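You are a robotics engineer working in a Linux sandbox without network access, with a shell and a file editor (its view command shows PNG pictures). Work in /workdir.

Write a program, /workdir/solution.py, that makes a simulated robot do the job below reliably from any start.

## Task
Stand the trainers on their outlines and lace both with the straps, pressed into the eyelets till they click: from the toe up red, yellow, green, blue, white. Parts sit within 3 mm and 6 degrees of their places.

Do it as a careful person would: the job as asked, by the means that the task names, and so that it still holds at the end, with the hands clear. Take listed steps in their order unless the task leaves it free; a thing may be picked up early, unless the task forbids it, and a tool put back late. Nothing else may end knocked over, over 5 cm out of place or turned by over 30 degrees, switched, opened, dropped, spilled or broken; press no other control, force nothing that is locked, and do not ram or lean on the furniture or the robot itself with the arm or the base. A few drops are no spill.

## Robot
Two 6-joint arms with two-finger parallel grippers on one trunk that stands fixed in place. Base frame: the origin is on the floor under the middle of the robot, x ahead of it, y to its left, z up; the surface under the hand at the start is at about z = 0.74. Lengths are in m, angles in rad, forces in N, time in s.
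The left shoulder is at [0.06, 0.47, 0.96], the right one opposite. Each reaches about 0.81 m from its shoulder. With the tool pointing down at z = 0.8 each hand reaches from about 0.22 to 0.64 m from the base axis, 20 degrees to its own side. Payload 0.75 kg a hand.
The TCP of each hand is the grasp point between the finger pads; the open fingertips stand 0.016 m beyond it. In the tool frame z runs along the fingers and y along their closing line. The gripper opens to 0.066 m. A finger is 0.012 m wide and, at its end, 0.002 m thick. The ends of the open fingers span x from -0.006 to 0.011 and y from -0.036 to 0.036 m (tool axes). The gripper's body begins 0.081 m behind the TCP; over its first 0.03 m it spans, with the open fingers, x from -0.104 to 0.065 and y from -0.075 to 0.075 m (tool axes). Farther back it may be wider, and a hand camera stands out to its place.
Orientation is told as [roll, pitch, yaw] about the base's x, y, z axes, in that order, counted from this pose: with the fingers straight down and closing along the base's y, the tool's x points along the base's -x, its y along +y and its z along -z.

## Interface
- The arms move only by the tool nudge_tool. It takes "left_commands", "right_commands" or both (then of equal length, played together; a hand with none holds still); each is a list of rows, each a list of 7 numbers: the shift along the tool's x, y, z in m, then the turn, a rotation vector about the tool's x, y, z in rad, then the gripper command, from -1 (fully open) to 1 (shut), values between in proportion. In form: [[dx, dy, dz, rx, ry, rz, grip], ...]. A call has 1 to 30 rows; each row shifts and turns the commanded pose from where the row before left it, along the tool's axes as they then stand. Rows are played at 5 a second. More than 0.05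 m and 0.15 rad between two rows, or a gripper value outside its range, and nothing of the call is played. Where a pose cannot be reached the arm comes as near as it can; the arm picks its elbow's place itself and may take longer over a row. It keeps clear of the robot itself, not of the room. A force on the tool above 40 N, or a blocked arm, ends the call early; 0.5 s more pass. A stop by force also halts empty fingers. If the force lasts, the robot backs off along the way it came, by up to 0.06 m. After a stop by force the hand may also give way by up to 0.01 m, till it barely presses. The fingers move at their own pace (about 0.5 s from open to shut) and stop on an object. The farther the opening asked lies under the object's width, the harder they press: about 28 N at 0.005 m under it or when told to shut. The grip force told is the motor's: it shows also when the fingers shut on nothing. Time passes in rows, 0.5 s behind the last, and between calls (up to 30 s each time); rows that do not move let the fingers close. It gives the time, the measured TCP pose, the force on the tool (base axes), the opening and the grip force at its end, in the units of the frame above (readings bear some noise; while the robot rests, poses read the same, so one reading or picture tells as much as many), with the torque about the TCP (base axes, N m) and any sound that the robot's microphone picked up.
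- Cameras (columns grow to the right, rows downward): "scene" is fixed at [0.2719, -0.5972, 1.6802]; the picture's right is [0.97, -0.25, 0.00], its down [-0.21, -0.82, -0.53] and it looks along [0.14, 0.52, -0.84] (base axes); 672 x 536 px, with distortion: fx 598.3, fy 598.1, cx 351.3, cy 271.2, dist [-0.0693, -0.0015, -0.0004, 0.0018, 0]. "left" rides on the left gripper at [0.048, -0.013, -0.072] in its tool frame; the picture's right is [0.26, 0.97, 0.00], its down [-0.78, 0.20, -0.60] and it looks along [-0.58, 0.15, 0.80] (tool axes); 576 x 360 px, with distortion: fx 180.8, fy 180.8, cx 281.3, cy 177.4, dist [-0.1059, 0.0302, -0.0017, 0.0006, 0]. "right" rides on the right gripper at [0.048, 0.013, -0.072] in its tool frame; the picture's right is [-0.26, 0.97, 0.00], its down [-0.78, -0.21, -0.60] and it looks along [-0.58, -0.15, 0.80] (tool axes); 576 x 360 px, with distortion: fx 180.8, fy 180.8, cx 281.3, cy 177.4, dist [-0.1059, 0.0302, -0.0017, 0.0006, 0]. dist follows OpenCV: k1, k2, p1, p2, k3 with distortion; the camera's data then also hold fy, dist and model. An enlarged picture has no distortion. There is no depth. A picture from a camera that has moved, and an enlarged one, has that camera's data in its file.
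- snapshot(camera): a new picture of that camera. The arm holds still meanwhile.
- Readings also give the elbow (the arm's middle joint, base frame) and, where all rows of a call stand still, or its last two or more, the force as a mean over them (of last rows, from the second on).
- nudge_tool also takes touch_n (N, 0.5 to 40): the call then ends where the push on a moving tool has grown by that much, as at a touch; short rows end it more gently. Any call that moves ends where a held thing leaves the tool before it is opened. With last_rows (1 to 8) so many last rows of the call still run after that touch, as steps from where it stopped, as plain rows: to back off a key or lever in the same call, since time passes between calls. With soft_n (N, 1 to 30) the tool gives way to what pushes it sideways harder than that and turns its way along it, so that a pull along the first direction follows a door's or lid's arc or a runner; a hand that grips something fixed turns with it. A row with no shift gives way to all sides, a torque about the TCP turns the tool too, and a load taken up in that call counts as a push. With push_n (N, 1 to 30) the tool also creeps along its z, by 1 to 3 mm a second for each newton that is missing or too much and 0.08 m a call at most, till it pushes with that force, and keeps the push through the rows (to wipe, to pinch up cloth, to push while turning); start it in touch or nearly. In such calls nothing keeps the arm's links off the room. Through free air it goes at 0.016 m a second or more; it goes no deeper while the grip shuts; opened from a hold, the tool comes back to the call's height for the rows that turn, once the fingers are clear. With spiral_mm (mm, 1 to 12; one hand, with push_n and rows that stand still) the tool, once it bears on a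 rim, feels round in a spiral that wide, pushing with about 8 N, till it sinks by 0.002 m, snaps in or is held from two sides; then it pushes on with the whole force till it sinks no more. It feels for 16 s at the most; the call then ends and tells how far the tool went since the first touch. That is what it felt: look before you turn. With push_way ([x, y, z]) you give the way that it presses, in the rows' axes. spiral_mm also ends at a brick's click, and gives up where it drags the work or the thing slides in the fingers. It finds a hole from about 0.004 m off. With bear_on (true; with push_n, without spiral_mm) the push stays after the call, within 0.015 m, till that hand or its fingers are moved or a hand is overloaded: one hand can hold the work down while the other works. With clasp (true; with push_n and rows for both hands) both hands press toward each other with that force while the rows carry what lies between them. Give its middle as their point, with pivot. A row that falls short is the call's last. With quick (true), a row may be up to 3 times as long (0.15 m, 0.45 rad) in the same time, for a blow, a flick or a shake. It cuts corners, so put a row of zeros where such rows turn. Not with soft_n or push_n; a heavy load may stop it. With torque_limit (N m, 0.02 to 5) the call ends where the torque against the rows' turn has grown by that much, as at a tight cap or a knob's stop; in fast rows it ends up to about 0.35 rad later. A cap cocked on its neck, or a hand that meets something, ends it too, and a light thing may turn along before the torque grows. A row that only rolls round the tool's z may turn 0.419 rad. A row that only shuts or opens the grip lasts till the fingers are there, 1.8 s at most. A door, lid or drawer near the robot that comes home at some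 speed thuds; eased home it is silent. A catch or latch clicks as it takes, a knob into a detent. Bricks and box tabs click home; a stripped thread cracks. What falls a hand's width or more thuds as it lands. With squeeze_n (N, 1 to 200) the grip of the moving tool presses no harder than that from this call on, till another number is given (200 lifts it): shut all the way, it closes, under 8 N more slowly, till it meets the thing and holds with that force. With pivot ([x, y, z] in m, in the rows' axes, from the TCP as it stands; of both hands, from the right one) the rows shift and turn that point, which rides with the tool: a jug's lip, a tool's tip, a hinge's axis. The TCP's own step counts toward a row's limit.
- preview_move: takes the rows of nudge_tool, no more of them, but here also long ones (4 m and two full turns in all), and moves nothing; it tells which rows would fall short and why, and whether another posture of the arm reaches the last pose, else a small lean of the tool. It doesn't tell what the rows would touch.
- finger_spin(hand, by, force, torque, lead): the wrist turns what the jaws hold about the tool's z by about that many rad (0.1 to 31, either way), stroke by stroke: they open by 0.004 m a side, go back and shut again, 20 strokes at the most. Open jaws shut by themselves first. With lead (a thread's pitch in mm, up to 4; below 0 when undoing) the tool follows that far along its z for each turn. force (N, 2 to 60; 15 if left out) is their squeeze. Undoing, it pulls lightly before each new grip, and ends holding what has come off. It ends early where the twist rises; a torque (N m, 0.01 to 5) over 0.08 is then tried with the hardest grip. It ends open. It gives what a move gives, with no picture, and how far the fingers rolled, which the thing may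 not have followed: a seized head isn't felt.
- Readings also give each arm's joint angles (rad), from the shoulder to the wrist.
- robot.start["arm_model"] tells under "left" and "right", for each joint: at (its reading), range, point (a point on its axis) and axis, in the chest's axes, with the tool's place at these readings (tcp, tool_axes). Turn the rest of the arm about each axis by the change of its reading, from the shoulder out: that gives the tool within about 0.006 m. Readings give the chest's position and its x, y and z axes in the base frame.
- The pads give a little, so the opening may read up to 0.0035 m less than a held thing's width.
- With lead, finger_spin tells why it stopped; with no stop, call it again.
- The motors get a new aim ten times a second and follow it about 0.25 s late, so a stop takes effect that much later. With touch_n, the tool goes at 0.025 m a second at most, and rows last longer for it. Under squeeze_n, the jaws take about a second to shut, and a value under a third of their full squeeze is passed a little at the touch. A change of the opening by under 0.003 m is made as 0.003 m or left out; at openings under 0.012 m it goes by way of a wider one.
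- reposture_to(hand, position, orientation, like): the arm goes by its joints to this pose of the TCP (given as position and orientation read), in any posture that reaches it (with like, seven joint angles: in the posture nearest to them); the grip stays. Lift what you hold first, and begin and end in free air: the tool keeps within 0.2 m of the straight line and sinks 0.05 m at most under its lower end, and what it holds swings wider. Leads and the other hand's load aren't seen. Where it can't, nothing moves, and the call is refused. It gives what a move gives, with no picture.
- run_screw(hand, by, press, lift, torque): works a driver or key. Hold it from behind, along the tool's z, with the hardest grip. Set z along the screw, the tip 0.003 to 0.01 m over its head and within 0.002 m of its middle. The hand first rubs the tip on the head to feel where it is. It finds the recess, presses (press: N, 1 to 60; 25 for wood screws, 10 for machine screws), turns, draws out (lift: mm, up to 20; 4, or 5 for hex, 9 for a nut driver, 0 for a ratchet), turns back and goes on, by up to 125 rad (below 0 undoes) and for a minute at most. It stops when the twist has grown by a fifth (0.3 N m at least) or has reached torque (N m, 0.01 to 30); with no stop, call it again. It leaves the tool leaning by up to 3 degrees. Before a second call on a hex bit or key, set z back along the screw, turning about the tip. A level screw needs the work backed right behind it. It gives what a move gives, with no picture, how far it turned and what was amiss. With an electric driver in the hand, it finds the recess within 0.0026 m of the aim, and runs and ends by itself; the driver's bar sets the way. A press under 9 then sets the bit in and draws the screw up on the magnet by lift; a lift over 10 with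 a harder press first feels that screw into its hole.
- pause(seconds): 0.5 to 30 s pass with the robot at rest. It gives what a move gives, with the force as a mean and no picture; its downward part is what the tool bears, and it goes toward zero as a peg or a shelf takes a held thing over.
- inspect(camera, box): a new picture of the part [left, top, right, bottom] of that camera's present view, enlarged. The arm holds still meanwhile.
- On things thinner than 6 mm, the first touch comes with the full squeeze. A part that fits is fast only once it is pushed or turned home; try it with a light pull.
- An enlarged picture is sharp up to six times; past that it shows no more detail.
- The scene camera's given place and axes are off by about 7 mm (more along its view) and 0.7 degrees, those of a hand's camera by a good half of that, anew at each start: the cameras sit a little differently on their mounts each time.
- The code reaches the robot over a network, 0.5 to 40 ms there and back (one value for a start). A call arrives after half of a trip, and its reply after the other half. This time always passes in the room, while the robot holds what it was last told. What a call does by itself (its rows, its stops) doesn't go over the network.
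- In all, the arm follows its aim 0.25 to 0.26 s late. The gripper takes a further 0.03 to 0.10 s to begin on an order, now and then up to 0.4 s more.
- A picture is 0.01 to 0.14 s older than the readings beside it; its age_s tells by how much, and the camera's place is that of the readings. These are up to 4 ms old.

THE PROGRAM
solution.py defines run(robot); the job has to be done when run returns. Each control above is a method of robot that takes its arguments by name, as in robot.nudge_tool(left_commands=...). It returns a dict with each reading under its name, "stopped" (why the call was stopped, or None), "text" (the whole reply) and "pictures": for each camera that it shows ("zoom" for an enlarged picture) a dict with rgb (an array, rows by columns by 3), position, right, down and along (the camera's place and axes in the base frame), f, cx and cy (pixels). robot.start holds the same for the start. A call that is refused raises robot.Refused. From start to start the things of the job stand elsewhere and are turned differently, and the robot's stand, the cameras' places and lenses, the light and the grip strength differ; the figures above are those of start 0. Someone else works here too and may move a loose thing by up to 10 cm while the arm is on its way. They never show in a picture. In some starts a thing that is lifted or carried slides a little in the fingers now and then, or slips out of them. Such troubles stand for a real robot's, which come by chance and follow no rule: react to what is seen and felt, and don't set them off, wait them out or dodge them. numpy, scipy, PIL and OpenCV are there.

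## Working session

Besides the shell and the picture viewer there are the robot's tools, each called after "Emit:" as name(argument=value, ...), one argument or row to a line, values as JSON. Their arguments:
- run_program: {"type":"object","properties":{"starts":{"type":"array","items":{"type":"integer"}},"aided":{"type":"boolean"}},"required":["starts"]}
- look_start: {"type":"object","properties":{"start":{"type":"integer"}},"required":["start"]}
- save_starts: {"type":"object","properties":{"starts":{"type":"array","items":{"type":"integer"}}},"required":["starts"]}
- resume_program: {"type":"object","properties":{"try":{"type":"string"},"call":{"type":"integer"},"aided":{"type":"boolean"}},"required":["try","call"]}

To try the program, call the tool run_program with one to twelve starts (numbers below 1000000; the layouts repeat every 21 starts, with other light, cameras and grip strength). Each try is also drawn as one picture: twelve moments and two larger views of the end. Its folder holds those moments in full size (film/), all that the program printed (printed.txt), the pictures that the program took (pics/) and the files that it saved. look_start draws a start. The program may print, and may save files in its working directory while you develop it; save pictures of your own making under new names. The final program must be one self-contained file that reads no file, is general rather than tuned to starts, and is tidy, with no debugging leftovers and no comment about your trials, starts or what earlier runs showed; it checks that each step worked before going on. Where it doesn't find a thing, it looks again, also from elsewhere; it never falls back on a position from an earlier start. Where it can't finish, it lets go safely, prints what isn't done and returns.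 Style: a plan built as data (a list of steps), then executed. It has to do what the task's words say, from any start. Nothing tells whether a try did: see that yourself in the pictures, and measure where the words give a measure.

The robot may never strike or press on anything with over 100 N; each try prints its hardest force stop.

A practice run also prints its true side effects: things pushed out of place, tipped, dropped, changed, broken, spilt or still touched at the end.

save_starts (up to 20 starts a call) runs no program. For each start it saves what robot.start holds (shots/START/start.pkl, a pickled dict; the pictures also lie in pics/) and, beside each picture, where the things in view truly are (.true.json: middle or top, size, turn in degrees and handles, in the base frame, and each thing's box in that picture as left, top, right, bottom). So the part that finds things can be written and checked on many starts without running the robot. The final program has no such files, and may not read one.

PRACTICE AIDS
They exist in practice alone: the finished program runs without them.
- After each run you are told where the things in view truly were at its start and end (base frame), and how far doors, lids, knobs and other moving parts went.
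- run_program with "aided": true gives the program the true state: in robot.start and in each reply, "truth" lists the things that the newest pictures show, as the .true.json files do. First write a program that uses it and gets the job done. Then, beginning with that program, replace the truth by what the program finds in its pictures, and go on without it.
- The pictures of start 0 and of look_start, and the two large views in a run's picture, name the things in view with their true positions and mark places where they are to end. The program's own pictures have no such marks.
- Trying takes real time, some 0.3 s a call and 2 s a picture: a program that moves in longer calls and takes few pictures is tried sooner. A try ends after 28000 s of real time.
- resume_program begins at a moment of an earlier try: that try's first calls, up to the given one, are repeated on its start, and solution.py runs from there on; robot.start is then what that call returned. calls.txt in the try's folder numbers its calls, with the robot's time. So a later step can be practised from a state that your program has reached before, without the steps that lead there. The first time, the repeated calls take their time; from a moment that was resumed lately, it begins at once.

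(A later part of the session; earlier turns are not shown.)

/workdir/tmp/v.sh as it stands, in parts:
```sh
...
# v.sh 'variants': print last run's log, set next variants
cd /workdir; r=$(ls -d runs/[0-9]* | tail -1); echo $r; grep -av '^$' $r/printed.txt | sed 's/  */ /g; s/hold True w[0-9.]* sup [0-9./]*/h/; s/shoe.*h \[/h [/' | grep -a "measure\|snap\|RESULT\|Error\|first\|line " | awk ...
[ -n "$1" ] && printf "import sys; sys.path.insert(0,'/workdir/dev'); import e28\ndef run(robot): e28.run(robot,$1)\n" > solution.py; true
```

Emit:
run_program(
  starts=[200,201,202,203,204,205,206,207,208,209],
  aided=true,
)

```text
start 200: the program ran to its end; ended at 828 s after 814 calls; force stops 3, the hardest at 40 N; side effects: none; picture: runs/099_start200/film.png
truly, at the start (base frame, m): washed left trainer middle [0.554, -0.229, 0.801], turned 94.0 degrees; washed right trainer middle [0.573, 0.173, 0.801], turned 90.0 degrees; red lace strap middle [0.345, -0.16, 0.744], turned 77.0 degrees; yellow lace strap middle [0.353, -0.24, 0.744], turned -59.0 degrees; green lace strap middle [0.445, -0.363, 0.757], turned -90.0 degrees; blue lace strap middle [0.699, -0.344, 0.744], turned 26.0 degrees; white lace strap middle [0.285, -0.25, 0.744], turned 90.0 degrees; red lace strap middle [0.632, 0.397, 0.744], turned -28.0 degrees; yellow lace strap middle [0.3, 0.312, 0.744], turned -1.0 degrees; green lace strap middle [0.72, 0.305, 0.744], turned 90.0 degrees; blue lace strap middle [0.247, 0.183, 0.744], turned 60.0 degrees; white lace strap middle [0.525, 0.303, 0.757], turned -90.0 degrees; tongue of the washed left trainer middle [0.555, -0.231, 0.828], turned to -0.0 degrees (shut 0.0, open 50.0); tongue of the washed right trainer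 middle [0.575, 0.174, 0.828], turned to -0.0 degrees (shut 0.0, open 50.0); pleated air filter middle [0.435, -0.53, 0.75], turned -90.0 degrees; cartridge cap middle [0.6, -0.457, 0.753], turned -90.0 degrees
truly, at the end (base frame, m): washed left trainer middle [0.56, -0.099, 0.813], turned 90.0 degrees; washed right trainer middle [0.561, 0.038, 0.813], turned 89.0 degrees; red lace strap middle [0.525, -0.1, 0.836], turned 89.0 degrees; yellow lace strap middle [0.541, -0.101, 0.845], turned 89.0 degrees; green lace strap middle [0.557, -0.101, 0.854], turned 90.0 degrees; blue lace strap middle [0.573, -0.101, 0.863], turned 90.0 degrees; white lace strap middle [0.589, -0.101, 0.87], turned 90.0 degrees; red lace strap middle [0.527, 0.04, 0.836], turned 90.0 degrees; yellow lace strap middle [0.543, 0.041, 0.845], turned 90.0 degrees; green lace strap middle [0.559, 0.041, 0.854], turned 90.0 degrees; blue lace strap middle [0.575, 0.04, 0.863], turned 90.0 degrees; white lace strap middle [0.591, 0.04, 0.87], turned 89.0 degrees
truly, parts that move: tongue of the washed left trainer turns from 0 (shut) to 50 (open) degrees: -0 at the start, -0 to -0 on the way, -0 at the end; tongue of the washed right trainer turns from 0 (shut) to 50 (open) degrees: -0 at the start, -0 to -0 on the way, -0 at the end

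start 201: the program ran to its end; ended at 1363 s after 1320 calls; force stops 5, the hardest at 40 N; side effects: none; picture: runs/099_start201/film.png
truly, at the start (base frame, m): washed left trainer middle [0.445, -0.228, 0.801], turned 89.0 degrees; washed right trainer middle [0.596, 0.17, 0.801], turned 88.0 degrees; red lace strap middle [0.667, -0.349, 0.744], turned -110.0 degrees; yellow lace strap middle [0.328, -0.353, 0.744], turned 84.0 degrees; green lace strap middle [0.322, -0.022, 0.744], turned 117.0 degrees; blue lace strap middle [0.573, -0.32, 0.757], turned -23.0 degrees; white lace strap middle [0.681, -0.203, 0.744], turned -100.0 degrees; red lace strap middle [0.565, 0.303, 0.757], turned -90.0 degrees; yellow lace strap middle [0.697, 0.283, 0.744], turned 114.0 degrees; green lace strap middle [0.316, 0.133, 0.744], turned 74.0 degrees; blue lace strap middle [0.485, 0.303, 0.757], turned -90.0 degrees; white lace strap middle [0.602, 0.416, 0.744], turned 37.0 degrees; tongue of the washed left trainer middle [0.447, -0.23, 0.828], turned to -0.0 degrees (shut 0.0, open 50.0); tongue of the washed right trainer middle [0.597, 0.171, 0.828], turned to -0.0 degrees (shut 0.0, open 50.0); pleated air filter middle [0.435, -0.53, 0.75], turned -90.0 degrees; filter grille middle [0.518, -0.53, 0.747], turned -90.0 degrees
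truly, at the end (base frame, m): washed left trainer middle [0.561, -0.097, 0.813], turned 89.0 degrees; washed right trainer middle [0.558, 0.039, 0.813], turned 90.0 degrees; red lace strap middle [0.526, -0.098, 0.836], turned 87.0 degrees; yellow lace strap middle [0.542, -0.099, 0.845], turned 88.0 degrees; green lace strap middle [0.558, -0.099, 0.854], turned 88.0 degrees; blue lace strap middle [0.574, -0.1, 0.863], turned 89.0 degrees; white lace strap middle [0.591, -0.1, 0.87], turned 88.0 degrees; red lace strap middle [0.524, 0.04, 0.836], turned -90.0 degrees; yellow lace strap middle [0.54, 0.041, 0.845], turned 91.0 degrees; green lace strap middle [0.556, 0.041, 0.854], turned 90.0 degrees; blue lace strap middle [0.572, 0.041, 0.863], turned 90.0 degrees; white lace strap middle [0.588, 0.041, 0.87], turned 90.0 degrees
truly, parts that move: tongue of the washed left trainer turns from 0 (shut) to 50 (open) degrees: -0 at the start, -0 to -0 on the way, -0 at the end; tongue of the washed right trainer turns from 0 (shut) to 50 (open) degrees: -0 at the start, -0 to -0 on the way, -0 at the end

start 202: the program ran to its end; ended at 1068 s after 1007 calls; force stops 0; side effects: none; picture: runs/099_start202/film.png
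truly, at the start (base frame, m): washed left trainer middle [0.49, -0.237, 0.801], turned 92.0 degrees; washed right trainer middle [0.577, 0.185, 0.801], turned 91.0 degrees; red lace strap middle [0.71, -0.379, 0.744], turned 106.0 degrees; yellow lace strap middle [0.694, -0.251, 0.744], turned 13.0 degrees; green lace strap middle [0.445, -0.363, 0.757], turned -90.0 degrees; blue lace strap middle [0.268, -0.323, 0.744], turned 149.0 degrees; white lace strap middle [0.363, -0.42, 0.744], turned -26.0 degrees; red lace strap middle [0.683, 0.286, 0.744], turned 17.0 degrees; yellow lace strap middle [0.34, 0.289, 0.744], turned -122.0 degrees; green lace strap middle [0.613, 0.414, 0.744], turned 143.0 degrees; blue lace strap middle [0.343, 0.122, 0.744], turned -135.0 degrees; white lace strap middle [0.5, 0.349, 0.755], turned -30.0 degrees; tongue of the washed left trainer middle [0.492, -0.239, 0.828], turned to -0.0 degrees (shut 0.0, open 50.0); tongue of the washed right trainer middle [0.579, 0.186, 0.828], turned to -0.0 degrees (shut 0.0, open 50.0); pleated air filter middle [0.435, -0.53, 0.75], turned -90.0 degrees; cartridge cap middle [0.6, -0.457, 0.753], turned -90.0 degrees
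truly, at the end (base frame, m): washed left trainer middle [0.562, -0.097, 0.813], turned 89.0 degrees; washed right trainer middle [0.559, 0.037, 0.813], turned 90.0 degrees; red lace strap middle [0.528, -0.098, 0.836], turned -92.0 degrees; yellow lace strap middle [0.544, -0.099, 0.845], turned 87.0 degrees; green lace strap middle [0.56, -0.099, 0.854], turned 88.0 degrees; blue lace strap middle [0.576, -0.1, 0.863], turned 88.0 degrees; white lace strap middle [0.592, -0.1, 0.87], turned 89.0 degrees; red lace strap middle [0.525, 0.038, 0.836], turned 91.0 degrees; yellow lace strap middle [0.541, 0.039, 0.845], turned 92.0 degrees; green lace strap middle [0.557, 0.039, 0.854], turned 91.0 degrees; blue lace strap middle [0.573, 0.039, 0.863], turned 90.0 degrees; white lace strap middle [0.589, 0.039, 0.87], turned -89.0 degrees
truly, parts that move: tongue of the washed left trainer turns from 0 (shut) to 50 (open) degrees: -0 at the start, -0 to -0 on the way, -0 at the end; tongue of the washed right trainer turns from 0 (shut) to 50 (open) degrees: -0 at the start, -0 to -0 on the way, -0 at the end

start 203: the program ran to its end; ended at 959 s after 904 calls; force stops 6, the hardest at 43 N; side effects: none; picture: runs/099_start203/film.png
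truly, at the start (base frame, m): washed left trainer middle [0.558, -0.249, 0.801], turned 88.0 degrees; washed right trainer middle [0.586, 0.19, 0.801], turned 91.0 degrees; red lace strap middle [0.525, -0.363, 0.757], turned -90.0 degrees; yellow lace strap middle [0.605, -0.363, 0.757], turned -90.0 degrees; green lace strap middle [0.487, -0.361, 0.758], turned 119.0 degrees; blue lace strap middle [0.69, -0.392, 0.744], turned 66.0 degrees; white lace strap middle [0.334, -0.233, 0.744], turned 56.0 degrees; red lace strap middle [0.64, 0.316, 0.744], turned -55.0 degrees; yellow lace strap middle [0.268, 0.18, 0.744], turned 51.0 degrees; green lace strap middle [0.634, 0.395, 0.744], turned 1.0 degrees; blue lace strap middle [0.332, 0.034, 0.744], turned -90.0 degrees; white lace strap middle [0.525, 0.303, 0.757], turned -90.0 degrees; tongue of the washed left trainer middle [0.56, -0.252, 0.828], turned to -0.0 degrees (shut 0.0, open 50.0); tongue of the washed right trainer middle [0.588, 0.191, 0.828], turned to -0.0 degrees (shut 0.0, open 50.0); pleated air filter middle [0.435, -0.53, 0.75], turned -90.0 degrees; cartridge cap middle [0.6, -0.457, 0.753], turned -90.0 degrees
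truly, at the end (base frame, m): washed left trainer middle [0.559, -0.097, 0.813], turned 89.0 degrees; washed right trainer middle [0.56, 0.038, 0.813], turned 90.0 degrees; red lace strap middle [0.525, -0.098, 0.836], turned -91.0 degrees; yellow lace strap middle [0.541, -0.098, 0.845], turned -91.0 degrees; green lace strap middle [0.557, -0.099, 0.854], turned -91.0 degrees; blue lace strap middle [0.573, -0.099, 0.863], turned 90.0 degrees; white lace strap middle [0.589, -0.099, 0.87], turned 90.0 degrees; red lace strap middle [0.526, 0.039, 0.836], turned 90.0 degrees; yellow lace strap middle [0.542, 0.04, 0.845], turned 90.0 degrees; green lace strap middle [0.558, 0.04, 0.854], turned 91.0 degrees; blue lace strap middle [0.574, 0.04, 0.863], turned 91.0 degrees; white lace strap middle [0.59, 0.04, 0.87], turned 91.0 degrees
truly, parts that move: tongue of the washed left trainer turns from 0 (shut) to 50 (open) degrees: -0 at the start, -0 to -0 on the way, -0 at the end; tongue of the washed right trainer turns from 0 (shut) to 50 (open) degrees: -0 at the start, -0 to -0 on the way, -0 at the end

start 204: the program ran to its end; ended at 838 s after 831 calls; force stops 1, the hardest at 40 N; side effects: none; picture: runs/099_start204/film.png
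truly, at the start (base frame, m): washed left trainer middle [0.577, -0.229, 0.801], turned 96.0 degrees; washed right trainer middle [0.562, 0.177, 0.801], turned 90.0 degrees; red lace strap middle [0.754, -0.36, 0.744], turned -131.0 degrees; yellow lace strap middle [0.637, -0.358, 0.744], turned -88.0 degrees; green lace strap middle [0.296, -0.241, 0.744], turned 141.0 degrees; blue lace strap middle [0.565, -0.363, 0.757], turned -90.0 degrees; white lace strap middle [0.485, -0.363, 0.757], turned -90.0 degrees; red lace strap middle [0.593, 0.357, 0.744], turned -173.0 degrees; yellow lace strap middle [0.281, 0.265, 0.744], turned -7.0 degrees; green lace strap middle [0.684, 0.317, 0.744], turned 132.0 degrees; blue lace strap middle [0.319, 0.008, 0.744], turned 13.0 degrees; white lace strap middle [0.296, 0.189, 0.744], turned 130.0 degrees; tongue of the washed right trainer middle [0.563, 0.179, 0.828], turned to -0.0 degrees (shut 0.0, open 50.0); tongue of the washed left trainer middle [0.579, -0.231, 0.828], turned to -0.0 degrees (shut 0.0, open 50.0); pleated air filter middle [0.435, -0.53, 0.75], turned -90.0 degrees; blue foam bottle middle [0.53, 0.415, 0.793], turned -90.0 degrees
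truly, at the end (base frame, m): washed left trainer middle [0.561, -0.097, 0.813], turned 89.0 degrees; washed right trainer middle [0.56, 0.038, 0.813], turned 91.0 degrees; red lace strap middle [0.527, -0.098, 0.836], turned 89.0 degrees; yellow lace strap middle [0.543, -0.099, 0.845], turned 89.0 degrees; green lace strap middle [0.559, -0.099, 0.854], turned 90.0 degrees; blue lace strap middle [0.575, -0.099, 0.863], turned -91.0 degrees; white lace strap middle [0.591, -0.1, 0.87], turned 90.0 degrees; red lace strap middle [0.526, 0.039, 0.836], turned 92.0 degrees; yellow lace strap middle [0.542, 0.039, 0.845], turned 91.0 degrees; green lace strap middle [0.558, 0.04, 0.854], turned 91.0 degrees; blue lace strap middle [0.574, 0.04, 0.863], turned 91.0 degrees; white lace strap middle [0.59, 0.04, 0.87], turned 93.0 degrees
truly, parts that move: tongue of the washed right trainer turns from 0 (shut) to 50 (open) degrees: -0 at the start, -0 to -0 on the way, -0 at the end; tongue of the washed left trainer turns from 0 (shut) to 50 (open) degrees: -0 at the start, -0 to -0 on the way, -0 at the end

start 205: the program ran to its end; ended at 985 s after 1179 calls; force stops 4, the hardest at 40 N; side effects: none; picture: runs/099_start205/film.png
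truly, at the start (base frame, m): washed left trainer middle [0.595, -0.239, 0.801], turned 94.0 degrees; washed right trainer middle [0.583, 0.176, 0.801], turned 85.0 degrees; red lace strap middle [0.28, -0.306, 0.744], turned 10.0 degrees; yellow lace strap middle [0.378, -0.243, 0.744], turned 39.0 degrees; green lace strap middle [0.445, -0.363, 0.757], turned -90.0 degrees; blue lace strap middle [0.361, -0.411, 0.744], turned -87.0 degrees; white lace strap middle [0.689, -0.345, 0.744], turned -17.0 degrees; red lace strap middle [0.302, 0.028, 0.744], turned 139.0 degrees; yellow lace strap middle [0.646, 0.35, 0.744], turned -135.0 degrees; green lace strap middle [0.605, 0.303, 0.757], turned -90.0 degrees; blue lace strap middle [0.628, 0.43, 0.744], turned -36.0 degrees; white lace strap middle [0.382, 0.134, 0.744], turned -102.0 degrees; tongue of the washed left trainer middle [0.597, -0.241, 0.828], turned to -0.0 degrees (shut 0.0, open 50.0); tongue of the washed right trainer middle [0.585, 0.177, 0.828], turned to -0.0 degrees (shut 0.0, open 50.0); pleated air filter middle [0.435, -0.53, 0.75], turned -90.0 degrees; cartridge cap middle [0.6, -0.457, 0.753], turned -90.0 degrees
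truly, at the end (base frame, m): washed left trainer middle [0.534, -0.33, 0.816], turned 172.0 degrees; washed right trainer middle [0.561, 0.038, 0.813], turned 91.0 degrees; red lace strap middle [0.531, -0.361, 0.843], turned 172.0 degrees; yellow lace strap middle [0.533, -0.344, 0.85], turned 172.0 degrees; green lace strap middle [0.536, -0.327, 0.857], turned 172.0 degrees; blue lace strap middle [0.538, -0.311, 0.864], turned 172.0 degrees; white lace strap middle [0.54, -0.294, 0.869], turned 173.0 degrees; red lace strap middle [0.527, 0.039, 0.836], turned 91.0 degrees; yellow lace strap middle [0.543, 0.039, 0.845], turned 91.0 degrees; green lace strap middle [0.559, 0.04, 0.854], turned -89.0 degrees; blue lace strap middle [0.575, 0.04, 0.863], turned 91.0 degrees; white lace strap middle [0.591, 0.04, 0.87], turned 92.0 degrees
truly, parts that move: tongue of the washed left trainer turns from 0 (shut) to 50 (open) degrees: -0 at the start, -0 to -0 on the way, -0 at the end; tongue of the washed right trainer turns from 0 (shut) to 50 (open) degrees: -0 at the start, -0 to -0 on the way, -0 at the end

start 206: the program ran to its end; ended at 883 s after 847 calls; force stops 4, the hardest at 40 N; side effects: none; picture: runs/099_start206/film.png
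truly, at the start (base frame, m): washed left trainer middle [0.58, -0.241, 0.801], turned 89.0 degrees; washed right trainer middle [0.556, 0.181, 0.801], turned 91.0 degrees; red lace strap middle [0.337, -0.104, 0.744], turned 40.0 degrees; yellow lace strap middle [0.649, -0.339, 0.744], turned 59.0 degrees; green lace strap middle [0.443, -0.339, 0.757], turned 17.0 degrees; blue lace strap middle [0.565, -0.363, 0.757], turned -90.0 degrees; white lace strap middle [0.294, -0.277, 0.744], turned 144.0 degrees; red lace strap middle [0.322, 0.269, 0.744], turned -137.0 degrees; yellow lace strap middle [0.582, 0.427, 0.744], turned 94.0 degrees; green lace strap middle [0.605, 0.303, 0.757], turned -90.0 degrees; blue lace strap middle [0.324, 0.128, 0.744], turned 52.0 degrees; white lace strap middle [0.717, 0.291, 0.744], turned -19.0 degrees; tongue of the washed right trainer middle [0.557, 0.182, 0.828], turned to -0.0 degrees (shut 0.0, open 50.0); tongue of the washed left trainer middle [0.581, -0.243, 0.828], turned to -0.0 degrees (shut 0.0, open 50.0); pleated air filter middle [0.435, -0.53, 0.75], turned -90.0 degrees; cartridge cap middle [0.6, -0.457, 0.753], turned -90.0 degrees
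truly, at the end (base frame, m): washed left trainer middle [0.56, -0.097, 0.813], turned 89.0 degrees; washed right trainer middle [0.56, 0.039, 0.813], turned 90.0 degrees; red lace strap middle [0.526, -0.098, 0.836], turned 88.0 degrees; yellow lace strap middle [0.542, -0.099, 0.845], turned 88.0 degrees; green lace strap middle [0.558, -0.099, 0.854], turned -91.0 degrees; blue lace strap middle [0.574, -0.099, 0.863], turned -91.0 degrees; white lace strap middle [0.59, -0.099, 0.87], turned 90.0 degrees; red lace strap middle [0.526, 0.04, 0.836], turned 90.0 degrees; yellow lace strap middle [0.542, 0.041, 0.845], turned 90.0 degrees; green lace strap middle [0.558, 0.041, 0.854], turned -90.0 degrees; blue lace strap middle [0.574, 0.041, 0.863], turned 91.0 degrees; white lace strap middle [0.59, 0.041, 0.87], turned 90.0 degrees
truly, parts that move: tongue of the washed right trainer turns from 0 (shut) to 50 (open) degrees: -0 at the start, -0 to -0 on the way, -0 at the end; tongue of the washed left trainer turns from 0 (shut) to 50 (open) degrees: -0 at the start, -0 to -0 on the way, -0 at the end

start 207: the program ran to its end; ended at 1203 s after 1108 calls; force stops 11, the hardest at 40 N; side effects: none; picture: runs/099_start207/film.png
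truly, at the start (base frame, m): washed left trainer middle [0.568, -0.237, 0.801], turned 92.0 degrees; washed right trainer middle [0.594, 0.177, 0.801], turned 96.0 degrees; red lace strap middle [0.279, -0.251, 0.744], turned -65.0 degrees; yellow lace strap middle [0.696, -0.338, 0.744], turned 18.0 degrees; green lace strap middle [0.377, -0.248, 0.744], turned -79.0 degrees; blue lace strap middle [0.445, -0.361, 0.758], turned -108.0 degrees; white lace strap middle [0.295, -0.332, 0.744], turned 142.0 degrees; red lace strap middle [0.731, 0.298, 0.744], turned -63.0 degrees; yellow lace strap middle [0.47, 0.304, 0.758], turned 76.0 degrees; green lace strap middle [0.615, 0.422, 0.744], turned -57.0 degrees; blue lace strap middle [0.301, 0.287, 0.744], turned -145.0 degrees; white lace strap middle [0.274, 0.208, 0.744], turned -27.0 degrees; tongue of the washed right trainer middle [0.596, 0.178, 0.828], turned to -0.0 degrees (shut 0.0, open 50.0); tongue of the washed left trainer middle [0.57, -0.239, 0.828], turned to -0.0 degrees (shut 0.0, open 50.0); blue foam bottle middle [0.53, 0.415, 0.793], turned -90.0 degrees; pleated air filter middle [0.435, -0.53, 0.75], turned -90.0 degrees
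truly, at the end (base frame, m): washed left trainer middle [0.561, -0.097, 0.813], turned 90.0 degrees; washed right trainer middle [0.559, 0.038, 0.813], turned 91.0 degrees; red lace strap middle [0.526, -0.098, 0.836], turned 90.0 degrees; yellow lace strap middle [0.542, -0.099, 0.845], turned 90.0 degrees; green lace strap middle [0.558, -0.099, 0.854], turned 90.0 degrees; blue lace strap middle [0.574, -0.099, 0.863], turned -90.0 degrees; white lace strap middle [0.59, -0.099, 0.87], turned 88.0 degrees; red lace strap middle [0.525, 0.039, 0.836], turned 92.0 degrees; yellow lace strap middle [0.541, 0.04, 0.845], turned 91.0 degrees; green lace strap middle [0.557, 0.04, 0.854], turned 91.0 degrees; blue lace strap middle [0.573, 0.04, 0.863], turned 91.0 degrees; white lace strap middle [0.589, 0.041, 0.87], turned 91.0 degrees
truly, parts that move: tongue of the washed right trainer turns from 0 (shut) to 50 (open) degrees: -0 at the start, -0 to -0 on the way, -0 at the end; tongue of the washed left trainer turns from 0 (shut) to 50 (open) degrees: -0 at the start, -0 to -0 on the way, -0 at the end

start 208: the program ran to its end; ended at 864 s after 867 calls; force stops 3, the hardest at 40 N; side effects: none; picture: runs/099_start208/film.png
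truly, at the start (base frame, m): washed left trainer middle [0.577, -0.237, 0.801], turned 90.0 degrees; washed right trainer middle [0.564, 0.175, 0.801], turned 89.0 degrees; red lace strap middle [0.757, -0.349, 0.744], turned -101.0 degrees; yellow lace strap middle [0.678, -0.364, 0.744], turned 156.0 degrees; green lace strap middle [0.377, -0.278, 0.744], turned -83.0 degrees; blue lace strap middle [0.281, -0.353, 0.744], turned 84.0 degrees; white lace strap middle [0.262, -0.231, 0.744], turned 78.0 degrees; red lace strap middle [0.652, 0.376, 0.744], turned 99.0 degrees; yellow lace strap middle [0.353, 0.249, 0.744], turned -51.0 degrees; green lace strap middle [0.605, 0.303, 0.757], turned -90.0 degrees; blue lace strap middle [0.333, 0.348, 0.744], turned -79.0 degrees; white lace strap middle [0.562, 0.367, 0.744], turned 165.0 degrees; tongue of the washed left trainer middle [0.579, -0.239, 0.828], turned to -0.0 degrees (shut 0.0, open 50.0); tongue of the washed right trainer middle [0.566, 0.176, 0.828], turned to -0.0 degrees (shut 0.0, open 50.0); cartridge cap middle [0.6, -0.457, 0.753], turned -90.0 degrees; pleated air filter middle [0.435, -0.53, 0.75], turned -90.0 degrees
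truly, at the end (base frame, m): washed left trainer middle [0.561, -0.099, 0.813], turned 90.0 degrees; washed right trainer middle [0.558, 0.037, 0.813], turned 90.0 degrees; red lace strap middle [0.527, -0.1, 0.836], turned 90.0 degrees; yellow lace strap middle [0.543, -0.101, 0.845], turned -91.0 degrees; green lace strap middle [0.559, -0.101, 0.854], turned 89.0 degrees; blue lace strap middle [0.575, -0.101, 0.863], turned 90.0 degrees; white lace strap middle [0.591, -0.101, 0.87], turned 90.0 degrees; red lace strap middle [0.524, 0.038, 0.836], turned 91.0 degrees; yellow lace strap middle [0.54, 0.039, 0.845], turned 91.0 degrees; green lace strap middle [0.556, 0.039, 0.854], turned -89.0 degrees; blue lace strap middle [0.572, 0.039, 0.863], turned 90.0 degrees; white lace strap middle [0.588, 0.039, 0.87], turned 90.0 degrees
truly, parts that move: tongue of the washed left trainer turns from 0 (shut) to 50 (open) degrees: -0 at the start, -0 to -0 on the way, -0 at the end; tongue of the washed right trainer turns from 0 (shut) to 50 (open) degrees: -0 at the start, -0 to -0 on the way, -0 at the end

start 209: the program ran to its end; ended at 940 s after 914 calls; force stops 2, the hardest at 40 N; side effects: none; picture: runs/099_start209/film.png
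truly, at the start (base frame, m): washed left trainer middle [0.591, -0.227, 0.801], turned 94.0 degrees; washed right trainer middle [0.583, 0.171, 0.801], turned 85.0 degrees; red lace strap middle [0.697, -0.349, 0.744], turned 147.0 degrees; yellow lace strap middle [0.605, -0.363, 0.757], turned -90.0 degrees; green lace strap middle [0.323, -0.294, 0.744], turned 176.0 degrees; blue lace strap middle [0.395, -0.405, 0.744], turned 104.0 degrees; white lace strap middle [0.485, -0.363, 0.757], turned -90.0 degrees; red lace strap middle [0.299, 0.051, 0.744], turned -20.0 degrees; yellow lace strap middle [0.253, 0.181, 0.744], turned 11.0 degrees; green lace strap middle [0.738, 0.296, 0.744], turned 117.0 degrees; blue lace strap middle [0.63, 0.384, 0.744], turned -112.0 degrees; white lace strap middle [0.517, 0.357, 0.744], turned 7.0 degrees; tongue of the washed right trainer middle [0.585, 0.172, 0.828], turned to -0.0 degrees (shut 0.0, open 50.0); tongue of the washed left trainer middle [0.593, -0.229, 0.828], turned to -0.0 degrees (shut 0.0, open 50.0); pleated air filter middle [0.435, -0.53, 0.75], turned -90.0 degrees
truly, at the end (base frame, m): washed left trainer middle [0.559, -0.097, 0.813], turned 91.0 degrees; washed right trainer middle [0.559, 0.037, 0.813], turned 90.0 degrees; red lace strap middle [0.525, -0.099, 0.836], turned -91.0 degrees; yellow lace strap middle [0.541, -0.099, 0.845], turned -90.0 degrees; green lace strap middle [0.557, -0.099, 0.854], turned 90.0 degrees; blue lace strap middle [0.573, -0.099, 0.863], turned 91.0 degrees; white lace strap middle [0.589, -0.099, 0.87], turned -90.0 degrees; red lace strap middle [0.525, 0.039, 0.836], turned 91.0 degrees; yellow lace strap middle [0.541, 0.039, 0.845], turned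 90.0 degrees; green lace strap middle [0.557, 0.039, 0.854], turned 90.0 degrees; blue lace strap middle [0.573, 0.039, 0.863], turned 90.0 degrees; white lace strap middle [0.589, 0.039, 0.87], turned 90.0 degrees
truly, parts that move: tongue of the washed right trainer turns from 0 (shut) to 50 (open) degrees: -0 at the start, -0 to -0 on the way, -0 at the end; tongue of the washed left trainer turns from 0 (shut) to 50 (open) degrees: -0 at the start, -0 to -0 on the way, -0 at the end
```

```bash
cd /workdir; grep -av '^\s*$' runs/099_start205/printed.txt > /tmp/x.txt; grep -an "checkpoint\|FAILED\|put_aside\|pop" /tmp/x.txt | cut -c1-150 | tail -28
```

```text
32:== checkpoint 6 call 122 t 100.3 stand right
33:== checkpoint 7 call 136 t 107.6 survey
46:130s put_aside True [ 0.311 -0.206  0.745] yaw-0 up[-0.   -1.    0.01]
70:== checkpoint 8 call 193 t 163.5 lace left red
93:== checkpoint 9 call 227 t 201.2 lace right red
117:== checkpoint 10 call 262 t 238.9 lace left yellow
131:272s put_aside True [0.383 0.24  0.744] yaw-160 up[-0.34  0.94  0.  ]
154:== checkpoint 11 call 321 t 307.4 lace right yellow
180:== checkpoint 12 call 362 t 354.4 lace left green
204:== checkpoint 13 call 398 t 393.4 lace right green
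218:425s put_aside True [ 0.411 -0.239  0.744] yaw-40 up[-0.64 -0.77  0.01]
241:== checkpoint 14 call 458 t 458.7 lace left blue
254:493s put_aside True [0.385 0.239 0.744] yaw-160 up[-0.34  0.94 -0.01]
275:== checkpoint 15 call 512 t 528.6 lace right blue
289:563s put_aside True [ 0.413 -0.237  0.744] yaw80 up[ 0.98 -0.18  0.01]
331:== checkpoint 16 call 577 t 600.9 lace left white
374:== checkpoint 17 call 622 t 650.1 lace right white
450:== checkpoint 18 call 681 t 702.2 centre left
494:== checkpoint 19 call 722 t 734.9 centre right
536:784s put_aside False [ 0.481 -0.235  0.933] yaw-108 up[-0.95  0.32 -0.06]
537:809s find FAILED the left trainer was not found
538:809s mend FAILED the left trainer was not found
539:ATTEMPT FAILED the left trainer was not found
594:ATTEMPT FAILED the red strap of the left trainer was not found
653:ATTEMPT FAILED the red strap of the left trainer was not found
654:STEP FAILED ('inspect', 'left') the red strap of the left trainer was not found
655:== checkpoint 20 call 1157 t 967.6 inspect left
664:== checkpoint 21 call 1166 t 979.0 inspect right
```

```bash
cd /workdir; for s in 200 201 202 203 204 205 206 207 208 209; do echo "$s: $(grep -a '^CEN . LOOK' runs/099_start$s/printed.txt | sed 's/CEN //;s/LOOK //;s/ t0//;s/  */ /g' | tr '\n' '|')"; done | cut -c1-420; grep -ac "note.*pop" runs/099_*/printed.txt
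```

```text
200: l [] est [ 0.3 -1.1] true [ 0. -1.3 0. ]|l [] est [-0.4 -1.5] true [ 0. -1.3 0. ]|r [] est [-1.2 0.6] true [-1. 0.7 0. ]|r [] est [-1.6 -2.1] true [-2. -1.3 0. ]|l [] est [-0.9 -1.4] true [ 0. -1.3 0. ]|r [] est [ 1.1 -0.3] true [ 1. -0.3 0. ]|
201: l [] est [-1.9 -0.3] true [-1. -0.3 0. ]|l [] est [-0.5 0.5] true [1. 0.7 0. ]|r [] est [-1.3 -0.5] true [-2. -0.3 0. ]|r [] est [-1.2 -0.2] true [-2. 0.7 0. ]|l [] est [-0.7 0.8] true [1. 0.7 0. ]|r [] est [-1. 0.1] true [-2. 0.7 0. ]|
202: l [] est [-3. 0.5] true [-1. 0.7 0. ]|l [] est [0.5 1. ] true [2. 0.7 0. ]|r [] est [-1.2 -0.6] true [ 0. -1.3 0. ]|r [] est [-1.8 -0.9] true [-1. -1.3 0. ]|l [] est [0.6 0.7] true [2. 0.7 0. ]|r [] est [-2.9 -1.2] true [-1. -1.3 0. ]|
203: l [] est [-0.4 0.3] true [-1. 0.7 0. ]|l [] est [0.5 2.6] true [0. 1.7 0. ]|r [] est [-1.8 0.2] true [-2. -0.3 0. ]|r [] est [ 0.7 -0. ] true [ 0. -0.3 0. ]|l [] est [-1.1 1.4] true [-1. 0.7 0. ]|r [] est [ 0.4 -0.3] true [ 0. -0.3 0. ]|
204: l [] est [-2.4 0.7] true [ 0. -0.3 0. ]|l [] est [-1.5 0.8] true [1. 0.7 0. ]|r [] est [0.9 1.1] true [0. 0.7 0. ]|r [] est [ 0.7 -0. ] true [ 0. -0.3 0. ]|l [] est [-1. 1.2] true [1. 0.7 0. ]|r [] est [0.4 0. ] true [ 0. -0.3 0. ]|
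205: l [] est [0. 0.] true [ 0. -0.3 0. ]|l ['red', 'yellow', 'green', 'blue', 'white'] est [ 0.8 -0.1] true [ 1. 12.7 13. ] t9|r [] est [ 0.5 -0.9] true [ 0. -0.3 0. ]|r [] est [ 1.1 -0.6] true [ 1. -0.3 0. ]|l ['red', 'yellow', 'green', 'blue', 'white'] est [ 0.8 -0.1] true [ 1. 12.7 13. ] t9|l ['red', 'yellow', 'green', 'blue', 'white'] est [ 0.8 -0.1] true [ 1. 12.7 13. ] t9|r [] est [ 0.6 -0.3] true [ 1. -0.3 0.
206: l [] est [-1.1 0.2] true [ 0. -0.3 0. ]|l [] est [-0.4 0.1] true [0. 0.7 0. ]|r [] est [-0.2 -0.2] true [ 0. -0.3 0. ]|r [] est [-2.7 -1.8] true [-2. -2.3 0. ]|l [] est [-1. 0.3] true [0. 0.7 0. ]|r [] est [-1.3 1.1] true [0. 0.7 0. ]|
207: l [] est [-0.5 -0.6] true [ 0. -1.3 0. ]|l [] est [0.4 1.3] true [1. 0.7 0. ]|r [] est [0.1 1. ] true [-1. 0.7 0. ]|r [] est [ 0.1 -0.2] true [-1. -0.3 0. ]|l [] est [0. 1.4] true [1. 0.7 0. ]|r [] est [-0. -0.1] true [-1. -0.3 0. ]|
208: l [] est [-1.2 0.7] true [-1. -0.3 0. ]|l [] est [-2. 1.6] true [-2. 0.7 0. ]|r [] est [ 0. -0.4] true [-1. -0.3 0. ]|r [] est [-0.6 -0.8] true [-2. -1.3 0. ]|l [] est [0.2 0.1] true [ 1. -1.3 0. ]|r [] est [-0.6 -1.2] true [-2. -1.3 0. ]|
209: l [] est [-1. -0.8] true [ 1. -1.3 0. ]|l [] est [-2.5 -0.6] true [-1. -1.3 0. ]|r [] est [ 0. -0.] true [ 0. -0.3 0. ]|r [] est [-1.4 -0.6] true [-1. -1.3 0. ]|l [] est [-2.2 1. ] true [-1. 0.7 0. ]|r [] est [-1.3 -0.8] true [-1. -1.3 0. ]|
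runs/099_start200/printed.txt:0
runs/099_start201/printed.txt:2
runs/099_start202/printed.txt:1
runs/099_start203/printed.txt:0
runs/099_start204/printed.txt:0
runs/099_start205/printed.txt:0
runs/099_start206/printed.txt:0
runs/099_start207/printed.txt:0
runs/099_start208/printed.txt:0
runs/099_start209/printed.txt:1
```

```bash
cd /workdir; sed -n '376,450p' /tmp/x.txt | grep -av "way_home\|withstands\|track" | cut -c1-150 | sed 's/hold True //'; sed -n '496,540p' /tmp/x.txt | grep -av "way_home\|withstands\|track" | cut -c1-150| sed 's/hold True //'
```

```text
660s is_seated yellow True [-0.  -1.  -0.2] [-0.1  0.2 -0.9] sup 0.98/196
660s is_seated green True [-0.  -1.  -0.2] [-0.4  0.2 -0.6] sup 0.96/202
660s is_seated blue True [ 0.  -1.  -0.2] [-0.5  0.1 -1.1] sup 0.99/201
660s is_seated white True [-0.  -1.  -0.2] [-1.3 -0.4  0.3] sup 0.93/187
660s missing left [] clicks [5, 5]
CEN l LOOK [] est [0. 0.] true [ 0.  -0.3  0. ] t0
661s is_seated white True [ 0.  -1.  -0.2] [-1.3 -0.  -0. ] sup 0.95/195
   grasp L-ends slant54 lean0 flip1 askew0 trouble 0.00 kerb -99.0 jams 0
670s pinch True w15.0
671s note right  stopped in row 3 (right hand): the force on the tool passed its limit at 40 N (the reading F [-2.8 -3.5 -0.4]
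672s press None [ 2.3 -1.3  0.9] [7.  0.1 0.3] F[-6.6 -9.8 -7.2]
673s ease 8 -> 14.0
673s measure [ 6.1  0.2 14.6] [11.4  2.1  0.7] BLIND [ 1.  -0.  -2.4] [ 0.1  0.1 -0.5] w15.0 sup 0.58/168 [-0.5  0.2 -0.3] [ 4.4  2.  -0.1]
675s ease -15 -> 3.4
675s measure [ 8.  -0.1 11.1] [10.2  3.   0.6] BLIND [ 1.  -0.  -2.4] [ 0.1  0.1 -0.5] w15.0 sup 0.57/161 [-1.   0.4 -0.5] [ 3.5  3.3 -0.8]
CEN l True aside [0. 0.] est [-0.3  7.8] blind true [ 2.   5.7 10. ] t5
676s measure [-0.6  1.4  6.5] [6.5 1.4 2. ] BLIND [0.2 8.  8.9] [ 0.1  0.1 -0.5] w15.0 sup 0.58/176 [-0.8  0.3 -0.5] [-0.2  2.4 -0.4]
678s ease -18 -> 4.0
678s measure [1.2 0.2 2.3] [2.9 2.3 1.9] BLIND [0.2 8.  8.9] [ 0.1  0.1 -0.5] w15.0 sup 0.63/189 [-1.2  0.2 -0.6] [-3.2  4.1 -0.7]
CEN l True aside [ 0.3 -7.8] est [-1.5  9.1] blind true [ 4.   6.7 11. ] t7
680s measure [-7.6  0.6  6.4] [2.3 0.9 2.1] BLIND [-1.   9.2 11.4] [ 0.1  0.1 -0.5] w15.0 sup 0.59/179 [-0.8 -0.2 -0.7] [-3.7  3.2 -1. ]
682s ease -21 -> 3.8
682s measure [-0.9  0.2  2.6] [-2.3 -1.1  3.5] BLIND [-1.   9.2 11.4] [ 0.1  0.1 -0.5] w15.0 sup 0.61/177 [-0.4 -0.6 -0.6] [-7.4  2.5 -0.4]
CEN l True aside [  1.7 -14.5] est [-2.7  8.1] blind true [ 5.   8.7 14. ] t9
684s measure [-11.8  -1.5   8. ] [-2.3 -2.   4.4] BLIND [-2.2  8.3 14.2] [ 0.1  0.1 -0.5] w15.0 sup 0.64/176 [-0.3 -0.6 -0.6] [-7.4  2.3  0.
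687s ease -25 -> 8.5
687s measure [-4.9  0.4 -0.5] [-9.5 -3.8  5.8] BLIND [-2.2  8.3 14.2] [ 0.1  0.1 -0.5] w15.0 sup 0.79/233 [-0.4  0.2 -0.5] [-13.3   1.9   1.
CEN l True aside [  3.9 -18.3] est [-4.1  3.2] blind true [ 3.   4.7 14. ] t8
689s measure [-9.7 -4.8  7.4] [-0.1 -4.2  6.1] BLIND [-3.6  3.4 14. ] [ 0.1  0.1 -0.5] w15.0 sup 0.62/164 [-0.3 -0.3 -0.6] [-3.9  2.   0.3]
691s ease -25 -> 8.3
691s measure [-3.9 -3.3 -0.8] [-9.  -5.6  6.8] BLIND [-3.6  3.4 14. ] [ 0.1  0.1 -0.5] w15.0 sup 0.77/232 [-0.4  0.6 -0.5] [-11.9   1.9   1.
CEN l True aside [  6.8 -16. ] est [-1.8 -0.7] blind true [ 4.   2.7 14. ] t9
693s measure [-4.9 -3.8  6.9] [-8.7 -6.3  7.3] BLIND [-1.4 -0.6 13.3] [ 0.1  0.1 -0.5] w15.0 sup 0.76/208 [-0.4  0.7 -0.5] [-11.7   1.8   1.
695s ease -23 -> 6.9
695s measure [ 0.7 -3.7 -0.1] [-9.  -7.   7.9] BLIND [-1.4 -0.6 13.3] [ 0.1  0.1 -0.5] w15.0 sup 0.74/220 [-0.4  0.9 -0.5] [-11.    1.9   1.
CEN l True aside [  6.6 -10.5] est [ 0.8 -0.1] blind true [ 6.   3.7 14. ] t9
698s thread True [ 4.7 21.9 31.4] [-9.8 -7.8  8.8] F[14.5 11.4 -4.9]
701s is_seated red False [ 0.8  4.4 -2.3] [-2.2  1.6  0.3] sup 0.16/32
701s is_seated yellow False [ 1.8  1.6 -1.3] [-24.1   3.2   1.2] sup 0.16/32
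701s is_seated green False [ 2.3  1.4 -1.6] [-25.5   2.8  -1.8] sup 0.14/30
701s is_seated blue False [ 5.3  5.4 -1.6] [-7.9  4.7  1.2] sup 0.31/68
701s is_seated white False [ 4.   5.  -0.9] [-8.8  2.8 -0. ] sup 0.24/52
701s missing left ['red', 'yellow', 'green', 'blue', 'white'] clicks [5, 5]
CEN l LOOK ['red', 'yellow', 'green', 'blue', 'white'] est [ 0.8 -0.1] true [ 1.  12.7 13. ] t9
== checkpoint 18 call 681 t 702.2 centre left
745s is_seated yellow False [ 2.1  1.8 -1.5] [-23.3   1.4   2. ] sup 0.18/36
745s is_seated green False [ 2.4  2.6 -0.3] [-24.5   0.3  -0.4] sup 0.14/30
745s is_seated blue False [ 5.2  5.1 -2.3] [-7.9  4.6  0.6] sup 0.31/66
745s is_seated white False [3.4 6.6 0.4] [-7.   0.6  0.4] sup 0.22/45
745s missing left ['red', 'yellow', 'green', 'blue', 'white'] clicks [5, 5]
CEN l LOOK ['red', 'yellow', 'green', 'blue', 'white'] est [ 0.8 -0.1] true [ 1.  12.7 13. ] t9
746s is_seated red False [ 1.4  3.7 -1.9] [-6.   2.5  2.1] sup 0.25/51
746s is_seated yellow False [ 3.3  0.5 -1.9] [-29.4   0.6  -0.9] sup 0.21/42
746s is_seated green False [ 1.9  1.5 -2.3] [-25.1   1.6  -1.6] sup 0.12/25
746s is_seated blue False [ 5.1  5.3 -2.2] [-8.1  2.3  1.7] sup 0.30/65
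746s is_seated white False [7.7 7.3 0.9] [-9.2 -1.3  4.5] sup 0.41/79
746s missing left ['red', 'yellow', 'green', 'blue', 'white'] clicks [5, 5]
CEN l LOOK ['red', 'yellow', 'green', 'blue', 'white'] est [ 0.8 -0.1] true [ 1.  12.7 13. ] t9
748s is_seated red True [ 3.7  1.8 -3.1] [-10.7   0.9   5.8] sup 0.40/79
   grasp L-ends slant54 lean0 flip1 askew0 trouble 0.00 kerb -99.0 jams 0
751s pinch False w25.8
754s is_seated red False [ 1.2  3.9 -1.6] [-5.1  2.8  1.7] sup 0.23/47
756s confirm True sup 0.94/112 [ 0.525 -0.093  0.841] yaw-84 up[-0.16 -0.01  0.99]
   grasp L-ends slant46 lean0 flip1 askew0 trouble 0.00 kerb -94.2 jams 0
766s pinch True w15.0
767s ease 10 -> 4.4
769s ease 30 -> 23.9
769s check_w15.0 sup 0.82/243 [-0.   3.  -1.1] [-4.4 -0.2  1. ]
769s lift True w15.0
770s measure [ 1.8 16.2 20.8] [11.3  0.1 -0.7] BLIND [ 1.3  0.1 13.4] [ 0.1  0.1 -0.5] w15.0 sup 0.84/243 [ 0.   5.7 -1.5] [ 6.7 -0.1  0. ]
771s measure [-0.5  6.6 12.7] [ 8.2  0.6 -0.4] BLIND [ 1.3  0.1 13.4] [ 0.1  0.1 -0.5] w15.0 sup 0.78/222 [-0.   7.3 -1.5] [14.2  0.2 -0.4]
772s measure [ 0.7  1.6 11.1] [ 5.4  0.9 -0.3] BLIND [ 1.3  0.1 13.4] [ 0.1  0.1 -0.5] w15.0 sup 0.70/190 [-0.2  8.9 -1.2] [19.4  1.1 -0.7]
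774s measure [-0.4  1.   9.8] [-1.9  0.7 -1.1] BLIND [ 1.3  0.1 13.4] [ 0.1  0.1 -0.5] w15.0 sup 0.53/144 [-0.2  9.7 -0.9] [17.2  2.1 -1.2]
775s measure [-0.8 -0.1 12.6] [-0.2  0.4 -0.6] BLIND [ 1.3  0.1 13.4] [ 0.1  0.1 -0.5] w15.0 sup 0.56/141 [-0.3  9.8 -0.9] [17.3  2.6 -1.6]
776s measure [-0.   0.3 10.8] [ 0.7  1.  -0.3] BLIND [ 1.3  0.1 13.4] [ 0.1  0.1 -0.5] w15.0 sup 0.57/151 [-0.6  9.7 -0.9] [18.1  3.6 -1.8]
776s thread False [-0.   0.3 10.8] [ 0.7  1.  -0.3] F[-2.1  0.7  4.1]
784s note right thud stopped in row 27 (right hand): the held thing left the tool; the commanded pose is now th F [3.8 4.1 2.8]
784s check_hold False w0.0 nofit [-0.6  9.7 -0.9] [18.1  3.6 -1.8]
784s put_aside False [ 0.481 -0.235  0.933] yaw-108 up[-0.95  0.32 -0.06]
809s find FAILED the left trainer was not found
809s mend FAILED the left trainer was not found
ATTEMPT FAILED the left trainer was not found
811s seek_near False [ 0.481 -0.235  0.74 ]
```

```bash
cd /workdir; cat > tmp/wp4.py <<'E'
import glob,re,sys,numpy as np
out=[]
for f in sorted(glob.glob('runs/0[7-9]*/printed.txt')):
    L=[l.rstrip() for l in open(f,errors='ignore') if l.strip()]
    for i,l in enumerate(L):
        m=re.search(r's press None \[([^\]]*)\] \[([^\]]*)\]',l)
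        if m and i+3<len(L):
            stop='passed its limit' in L[i-1]; snap='snap' in L[i-1]+L[i-2]
            e=re.search(r's ease 8 -> (\S+)',L[i+1]); d=re.search(r's ease -(\S+) -> (\S+)',L[i+3])
            if e and d: out.append((stop,snap,float(e.group(1)),float(d.group(1)),float(d.group(2)),*map(float,m.group(1).split()),*map(float,m.group(2).split()),f.split('/')[1]+' '+l[:5]))
A=np.array([o[:-1] for o in out],float)
for stop in (0,1):
  for snap in (0,1):
    B=A[(A[:,0]==stop)&(A[:,1]==snap)]
    if len(B): print('stop',stop,'snap',snap,len(B),'rise',np.percentile(B[:,2],[5,50,90,99,100]).round(1),'left up',np.percentile(B[:,2]-B[:,4],[5,50,90,99,100]).round(1),'rx',np.percentile(B[:,8],[1,50,99]).round(1))
for o in out:
    if o[2]>9: print(o)
E
python3 tmp/wp4.py | head -40
```

```text
stop 0 snap 0 33 rise [-0.1  0.8  2.8  8.4  8.8] left up [-0.4 -0.1  0.3  0.4  0.4] rx [-5.4  0.8 13.1]
stop 0 snap 1 508 rise [0.1 0.8 2.5 5.1 7.9] left up [-0.4  0.1  0.7  1.5  1.9] rx [-3.3 -0.4  1.4]
stop 1 snap 0 16 rise [-0.3  2.1  8.  13.2 14. ] left up [-0.5  0.   1.9  9.4 10.6] rx [-3.8  6.4  9.3]
stop 1 snap 1 52 rise [ 0.2  2.8  6.5 11.3 11.8] left up [-0.3  0.6  3.   4.1  4.4] rx [-4.8 -0.7  0.4]
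(True, True, 10.8, 12.0, 9.5, 0.1, -0.9, -0.7, -3.3, -0.2, 0.1, '074_start63 683s ')
(True, True, 11.8, 13.0, 12.0, -1.7, 0.7, 0.8, -0.6, 0.3, -0.1, '075_start138 900s ')
(True, True, 9.2, 10.0, 4.8, 0.3, -0.3, -0.9, -0.2, -0.1, 0.6, '075_start150 606s ')
(True, False, 14.0, 15.0, 3.4, 2.3, -1.3, 0.9, 7.0, 0.1, 0.3, '099_start205 672s ')
```

```bash
cd /workdir; sed -n '/^def find_eyelets/,/^def /p' src/30_vision.py; grep -n "^def \|^class " src/30_vision.py src/60_spotting.py; sed -n '/^def fit_threaded/,/^def /p;/^def slide/,/^def /p' src/*.py; grep -n "SEAT_SLIP =\|LEANING =\|TUMBLED =\|^CLEAR" src/*.py; sed -n '/^class Eyelets/,/^class /p' src/20_shapes.py | head -40
```

```text
def find_eyelets(picture, eyelets, near, radius):
    """The pose of a trainer near a point; the rows look alike, so their neighbours are tried too."""
    guess = spot_eyelets(picture, eyelets, near, radius)
    if guess is None:
        return None
    row = (eyelets.pairs[2] - eyelets.pairs[1]).mean(0)
    fits = [fit_eyelets(picture, eyelets, guess @ shift(k * row), spread(15, 8), 8 * MM)
            for k in (0, -1, 1)]
    return max(fits, key=lambda fit: fit.count).pose


class Map:
    """A level of the room seen from above, redrawn from a picture."""

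    def __init__(self, picture, low, high, height, spacing):
        self.picture, self.low, self.spacing = picture, np.array(low[:2]), spacing
        x, y = np.meshgrid(*(np.arange(a, b, spacing) for a, b in zip(low[:2], high[:2])))
        self.points = np.stack([x, y, np.full_like(x, height)], -1)
        self.uv = picture.project(self.points)

    def layer(self, name):
        fine = self.spacing * self.picture.pixels_per_metre(self.points.mean((0, 1)))
        return sample(blur(self.picture.layer(name), 0.3 * fine), self.uv)


def spot_board(picture):
src/30_vision.py:3:def blur(image, sigma):
src/30_vision.py:7:def is_wood(r, g, b):
src/30_vision.py:12:def camera_pose(data):
src/30_vision.py:17:class Picture:
src/30_vision.py:88:def sample(layer, uv):
src/30_vision.py:94:def nearest_edges(layer, uv, normals, reach, shaded):
src/30_vision.py:110:class Fit:
src/30_vision.py:154:def spread(shifts, turns):
src/30_vision.py:159:def slide(picture, solid, stuff, where, reach, part=None):
src/30_vision.py:175:def bright_rings(picture, diameter):
src/30_vision.py:191:def spot_eyelets(picture, eyelets, near, radius):
src/30_vision.py:215:def fit_eyelets(picture, eyelets, guess, doubt, reach=6 * MM):
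src/30_vision.py:242:def find_eyelets(picture, eyelets, near, radius):
src/30_vision.py:253:class Map:
src/30_vision.py:267:def spot_board(picture):
src/60_spotting.py:3:def at_rest(height, rolls, pitches, yaws):
src/60_spotting.py:24:def square(size):
src/60_spotting.py:28:def is_lying(strap):
src/60_spotting.py:32:def colour_at(picture, uv):
src/60_spotting.py:38:def ridges(picture, colour, width):
src/60_spotting.py:43:def specks(picture, colour, scale):
src/60_spotting.py:54:def spot_straps(picture, colour, near, radius, rests, apart=0.03):
src/60_spotting.py:93:def fit_resting(picture, colour, guesses, disturbed=False):
src/60_spotting.py:107:def fit_threaded(picture, colour, guesses):
src/60_spotting.py:113:def fit_held(picture, colour, guess, doubt):
src/60_spotting.py:125:def has_ends(picture, colour, strap):
src/60_spotting.py:134:class Kerbs:
src/60_spotting.py:152:class Ground:
def slide(picture, solid, stuff, where, reach, part=None):
    """The shift in pixels, up to reach, that best lays a silhouette on the picture."""
    scale = picture.pixels_per_metre(carry(where, solid.points.mean(0)))
    fine, wide = max(0.4 * MM * scale, 1), 1.8 * MM * scale
    mask = solid.mask(picture, where).astype(np.float32)
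    pattern = blur(mask, fine) - blur(mask, wide)
    if part is not None:
        pattern *= part
    layer = picture.layer(stuff)
    pad = int(reach * scale)
    seen = (picture.hidden == 0).astype(np.float32)
    detail = seen * (blur(layer, fine) - blur(layer * seen, wide) / (blur(seen, wide) + 1e-3))
    detail = cv2.copyMakeBorder(detail, *[pad] * 4, cv2.BORDER_CONSTANT, value=0)
    return np.array(cv2.minMaxLoc(cv2.matchTemplate(detail, pattern, cv2.TM_CCORR))[3], float) - pad


def bright_rings(picture, diameter):
def fit_threaded(picture, colour, guesses):
    """The best fit from these guesses of a strap whose pins are hidden in the eyelets."""
    return max((Fit(picture.plain, SEATED[colour], colour, guess, spread(5, 4), 2 * MM) for guess in guesses),
               key=lambda fit: fit.support)


def fit_held(picture, colour, guess, doubt):
src/10_geometry.py:22:CLEAR = TABLE + 0.175
src/20_shapes.py:18:SEAT_SLIP = np.array([0, -1.0, -0.2]) * MM
src/20_shapes.py:19:LEANING = step(np.r_[0, 1.5 * MM, -2.8 * MM, -27 * DEG, 0, 0])
src/60_spotting.py:19:TUMBLED = np.array(PROPPED + [rest for height in (0.04, 0.065, 0.09, 0.11, 0.13) for rest in at_rest(
class Eyelets:
    """The metal rings of one trainer, seen by their inner and outer edges."""

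    RADIUS, WIRE = 3.45 * MM, 0.7 * MM

    def __init__(self, mirrored):
        self.pairs = EYELETS * [1, -1 if mirrored else 1, 1]
        self.points = self.pairs.reshape(-1, 3)

    def rings(self):
        """For each ring: its middle, its axis and its spokes."""
        for pair, slope in zip(self.pairs, EYELET_SLOPES):
            for middle in pair:
                lean = rot(-Y * slope) @ rot(-X * np.sign(middle[1]) * 7.5 * DEG)
                yield middle, lean[:, 2], self.RADIUS * circle(14) @ lean.T

    def outline(self, picture, where):
        eye = carry(inverse(where), picture.pose[:3, 3])
        points, outward = [], []
        for middle, axis, spokes in self.rings():
            across = unit(np.cross(np.cross(axis, spokes), middle + spokes - eye))
            for sign in (1, -1):
                points.append(middle + spokes + sign * self.WIRE * across)
                outward.append(sign * across)
        points, outward = np.vstack(points), np.vstack(outward)
        uv = picture.project(carry(where, points))
        return points, unit(picture.project(carry(where, points + outward * 1e-4)) - uv)


class Outline:
```

```bash
cd /workdir; python3 - <<'E'
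import glob,re,numpy as np
R=[]
for f in sorted(glob.glob('runs/099*/printed.txt')):
    L=[l.rstrip() for l in open(f,errors='ignore') if l.strip()]
    T=[(float(l.split()[6]),' '.join(l.split()[7:])) for l in L if l.startswith('== checkpoint')]
    print(f[9:17],[(b[1],int(b[0]-a[0])) for a,b in zip(T,T[1:]) if b[0]-a[0]>90])
    for i,l in enumerate(L):
        m=re.match(r'CEN . True aside \[([^\]]*)\].*true \[([^\]]*)\] t(\d+)',l)
        if m and any(float(v) for v in m.group(1).split()) and '205' not in f:
            e=[x for x in L[i-8:i] if 's ease' in x]
            R.append((float(e[-2].split()[-1]),float(m.group(2).split()[2]),int(m.group(3))))
R=np.array(R); print(len(R),np.percentile(R,[50,90,97,100],axis=0))
E
```

```text
start200 []Traceback (most recent call last):
  File "<stdin>", line 11, in <module>
IndexError: list index out of range
```

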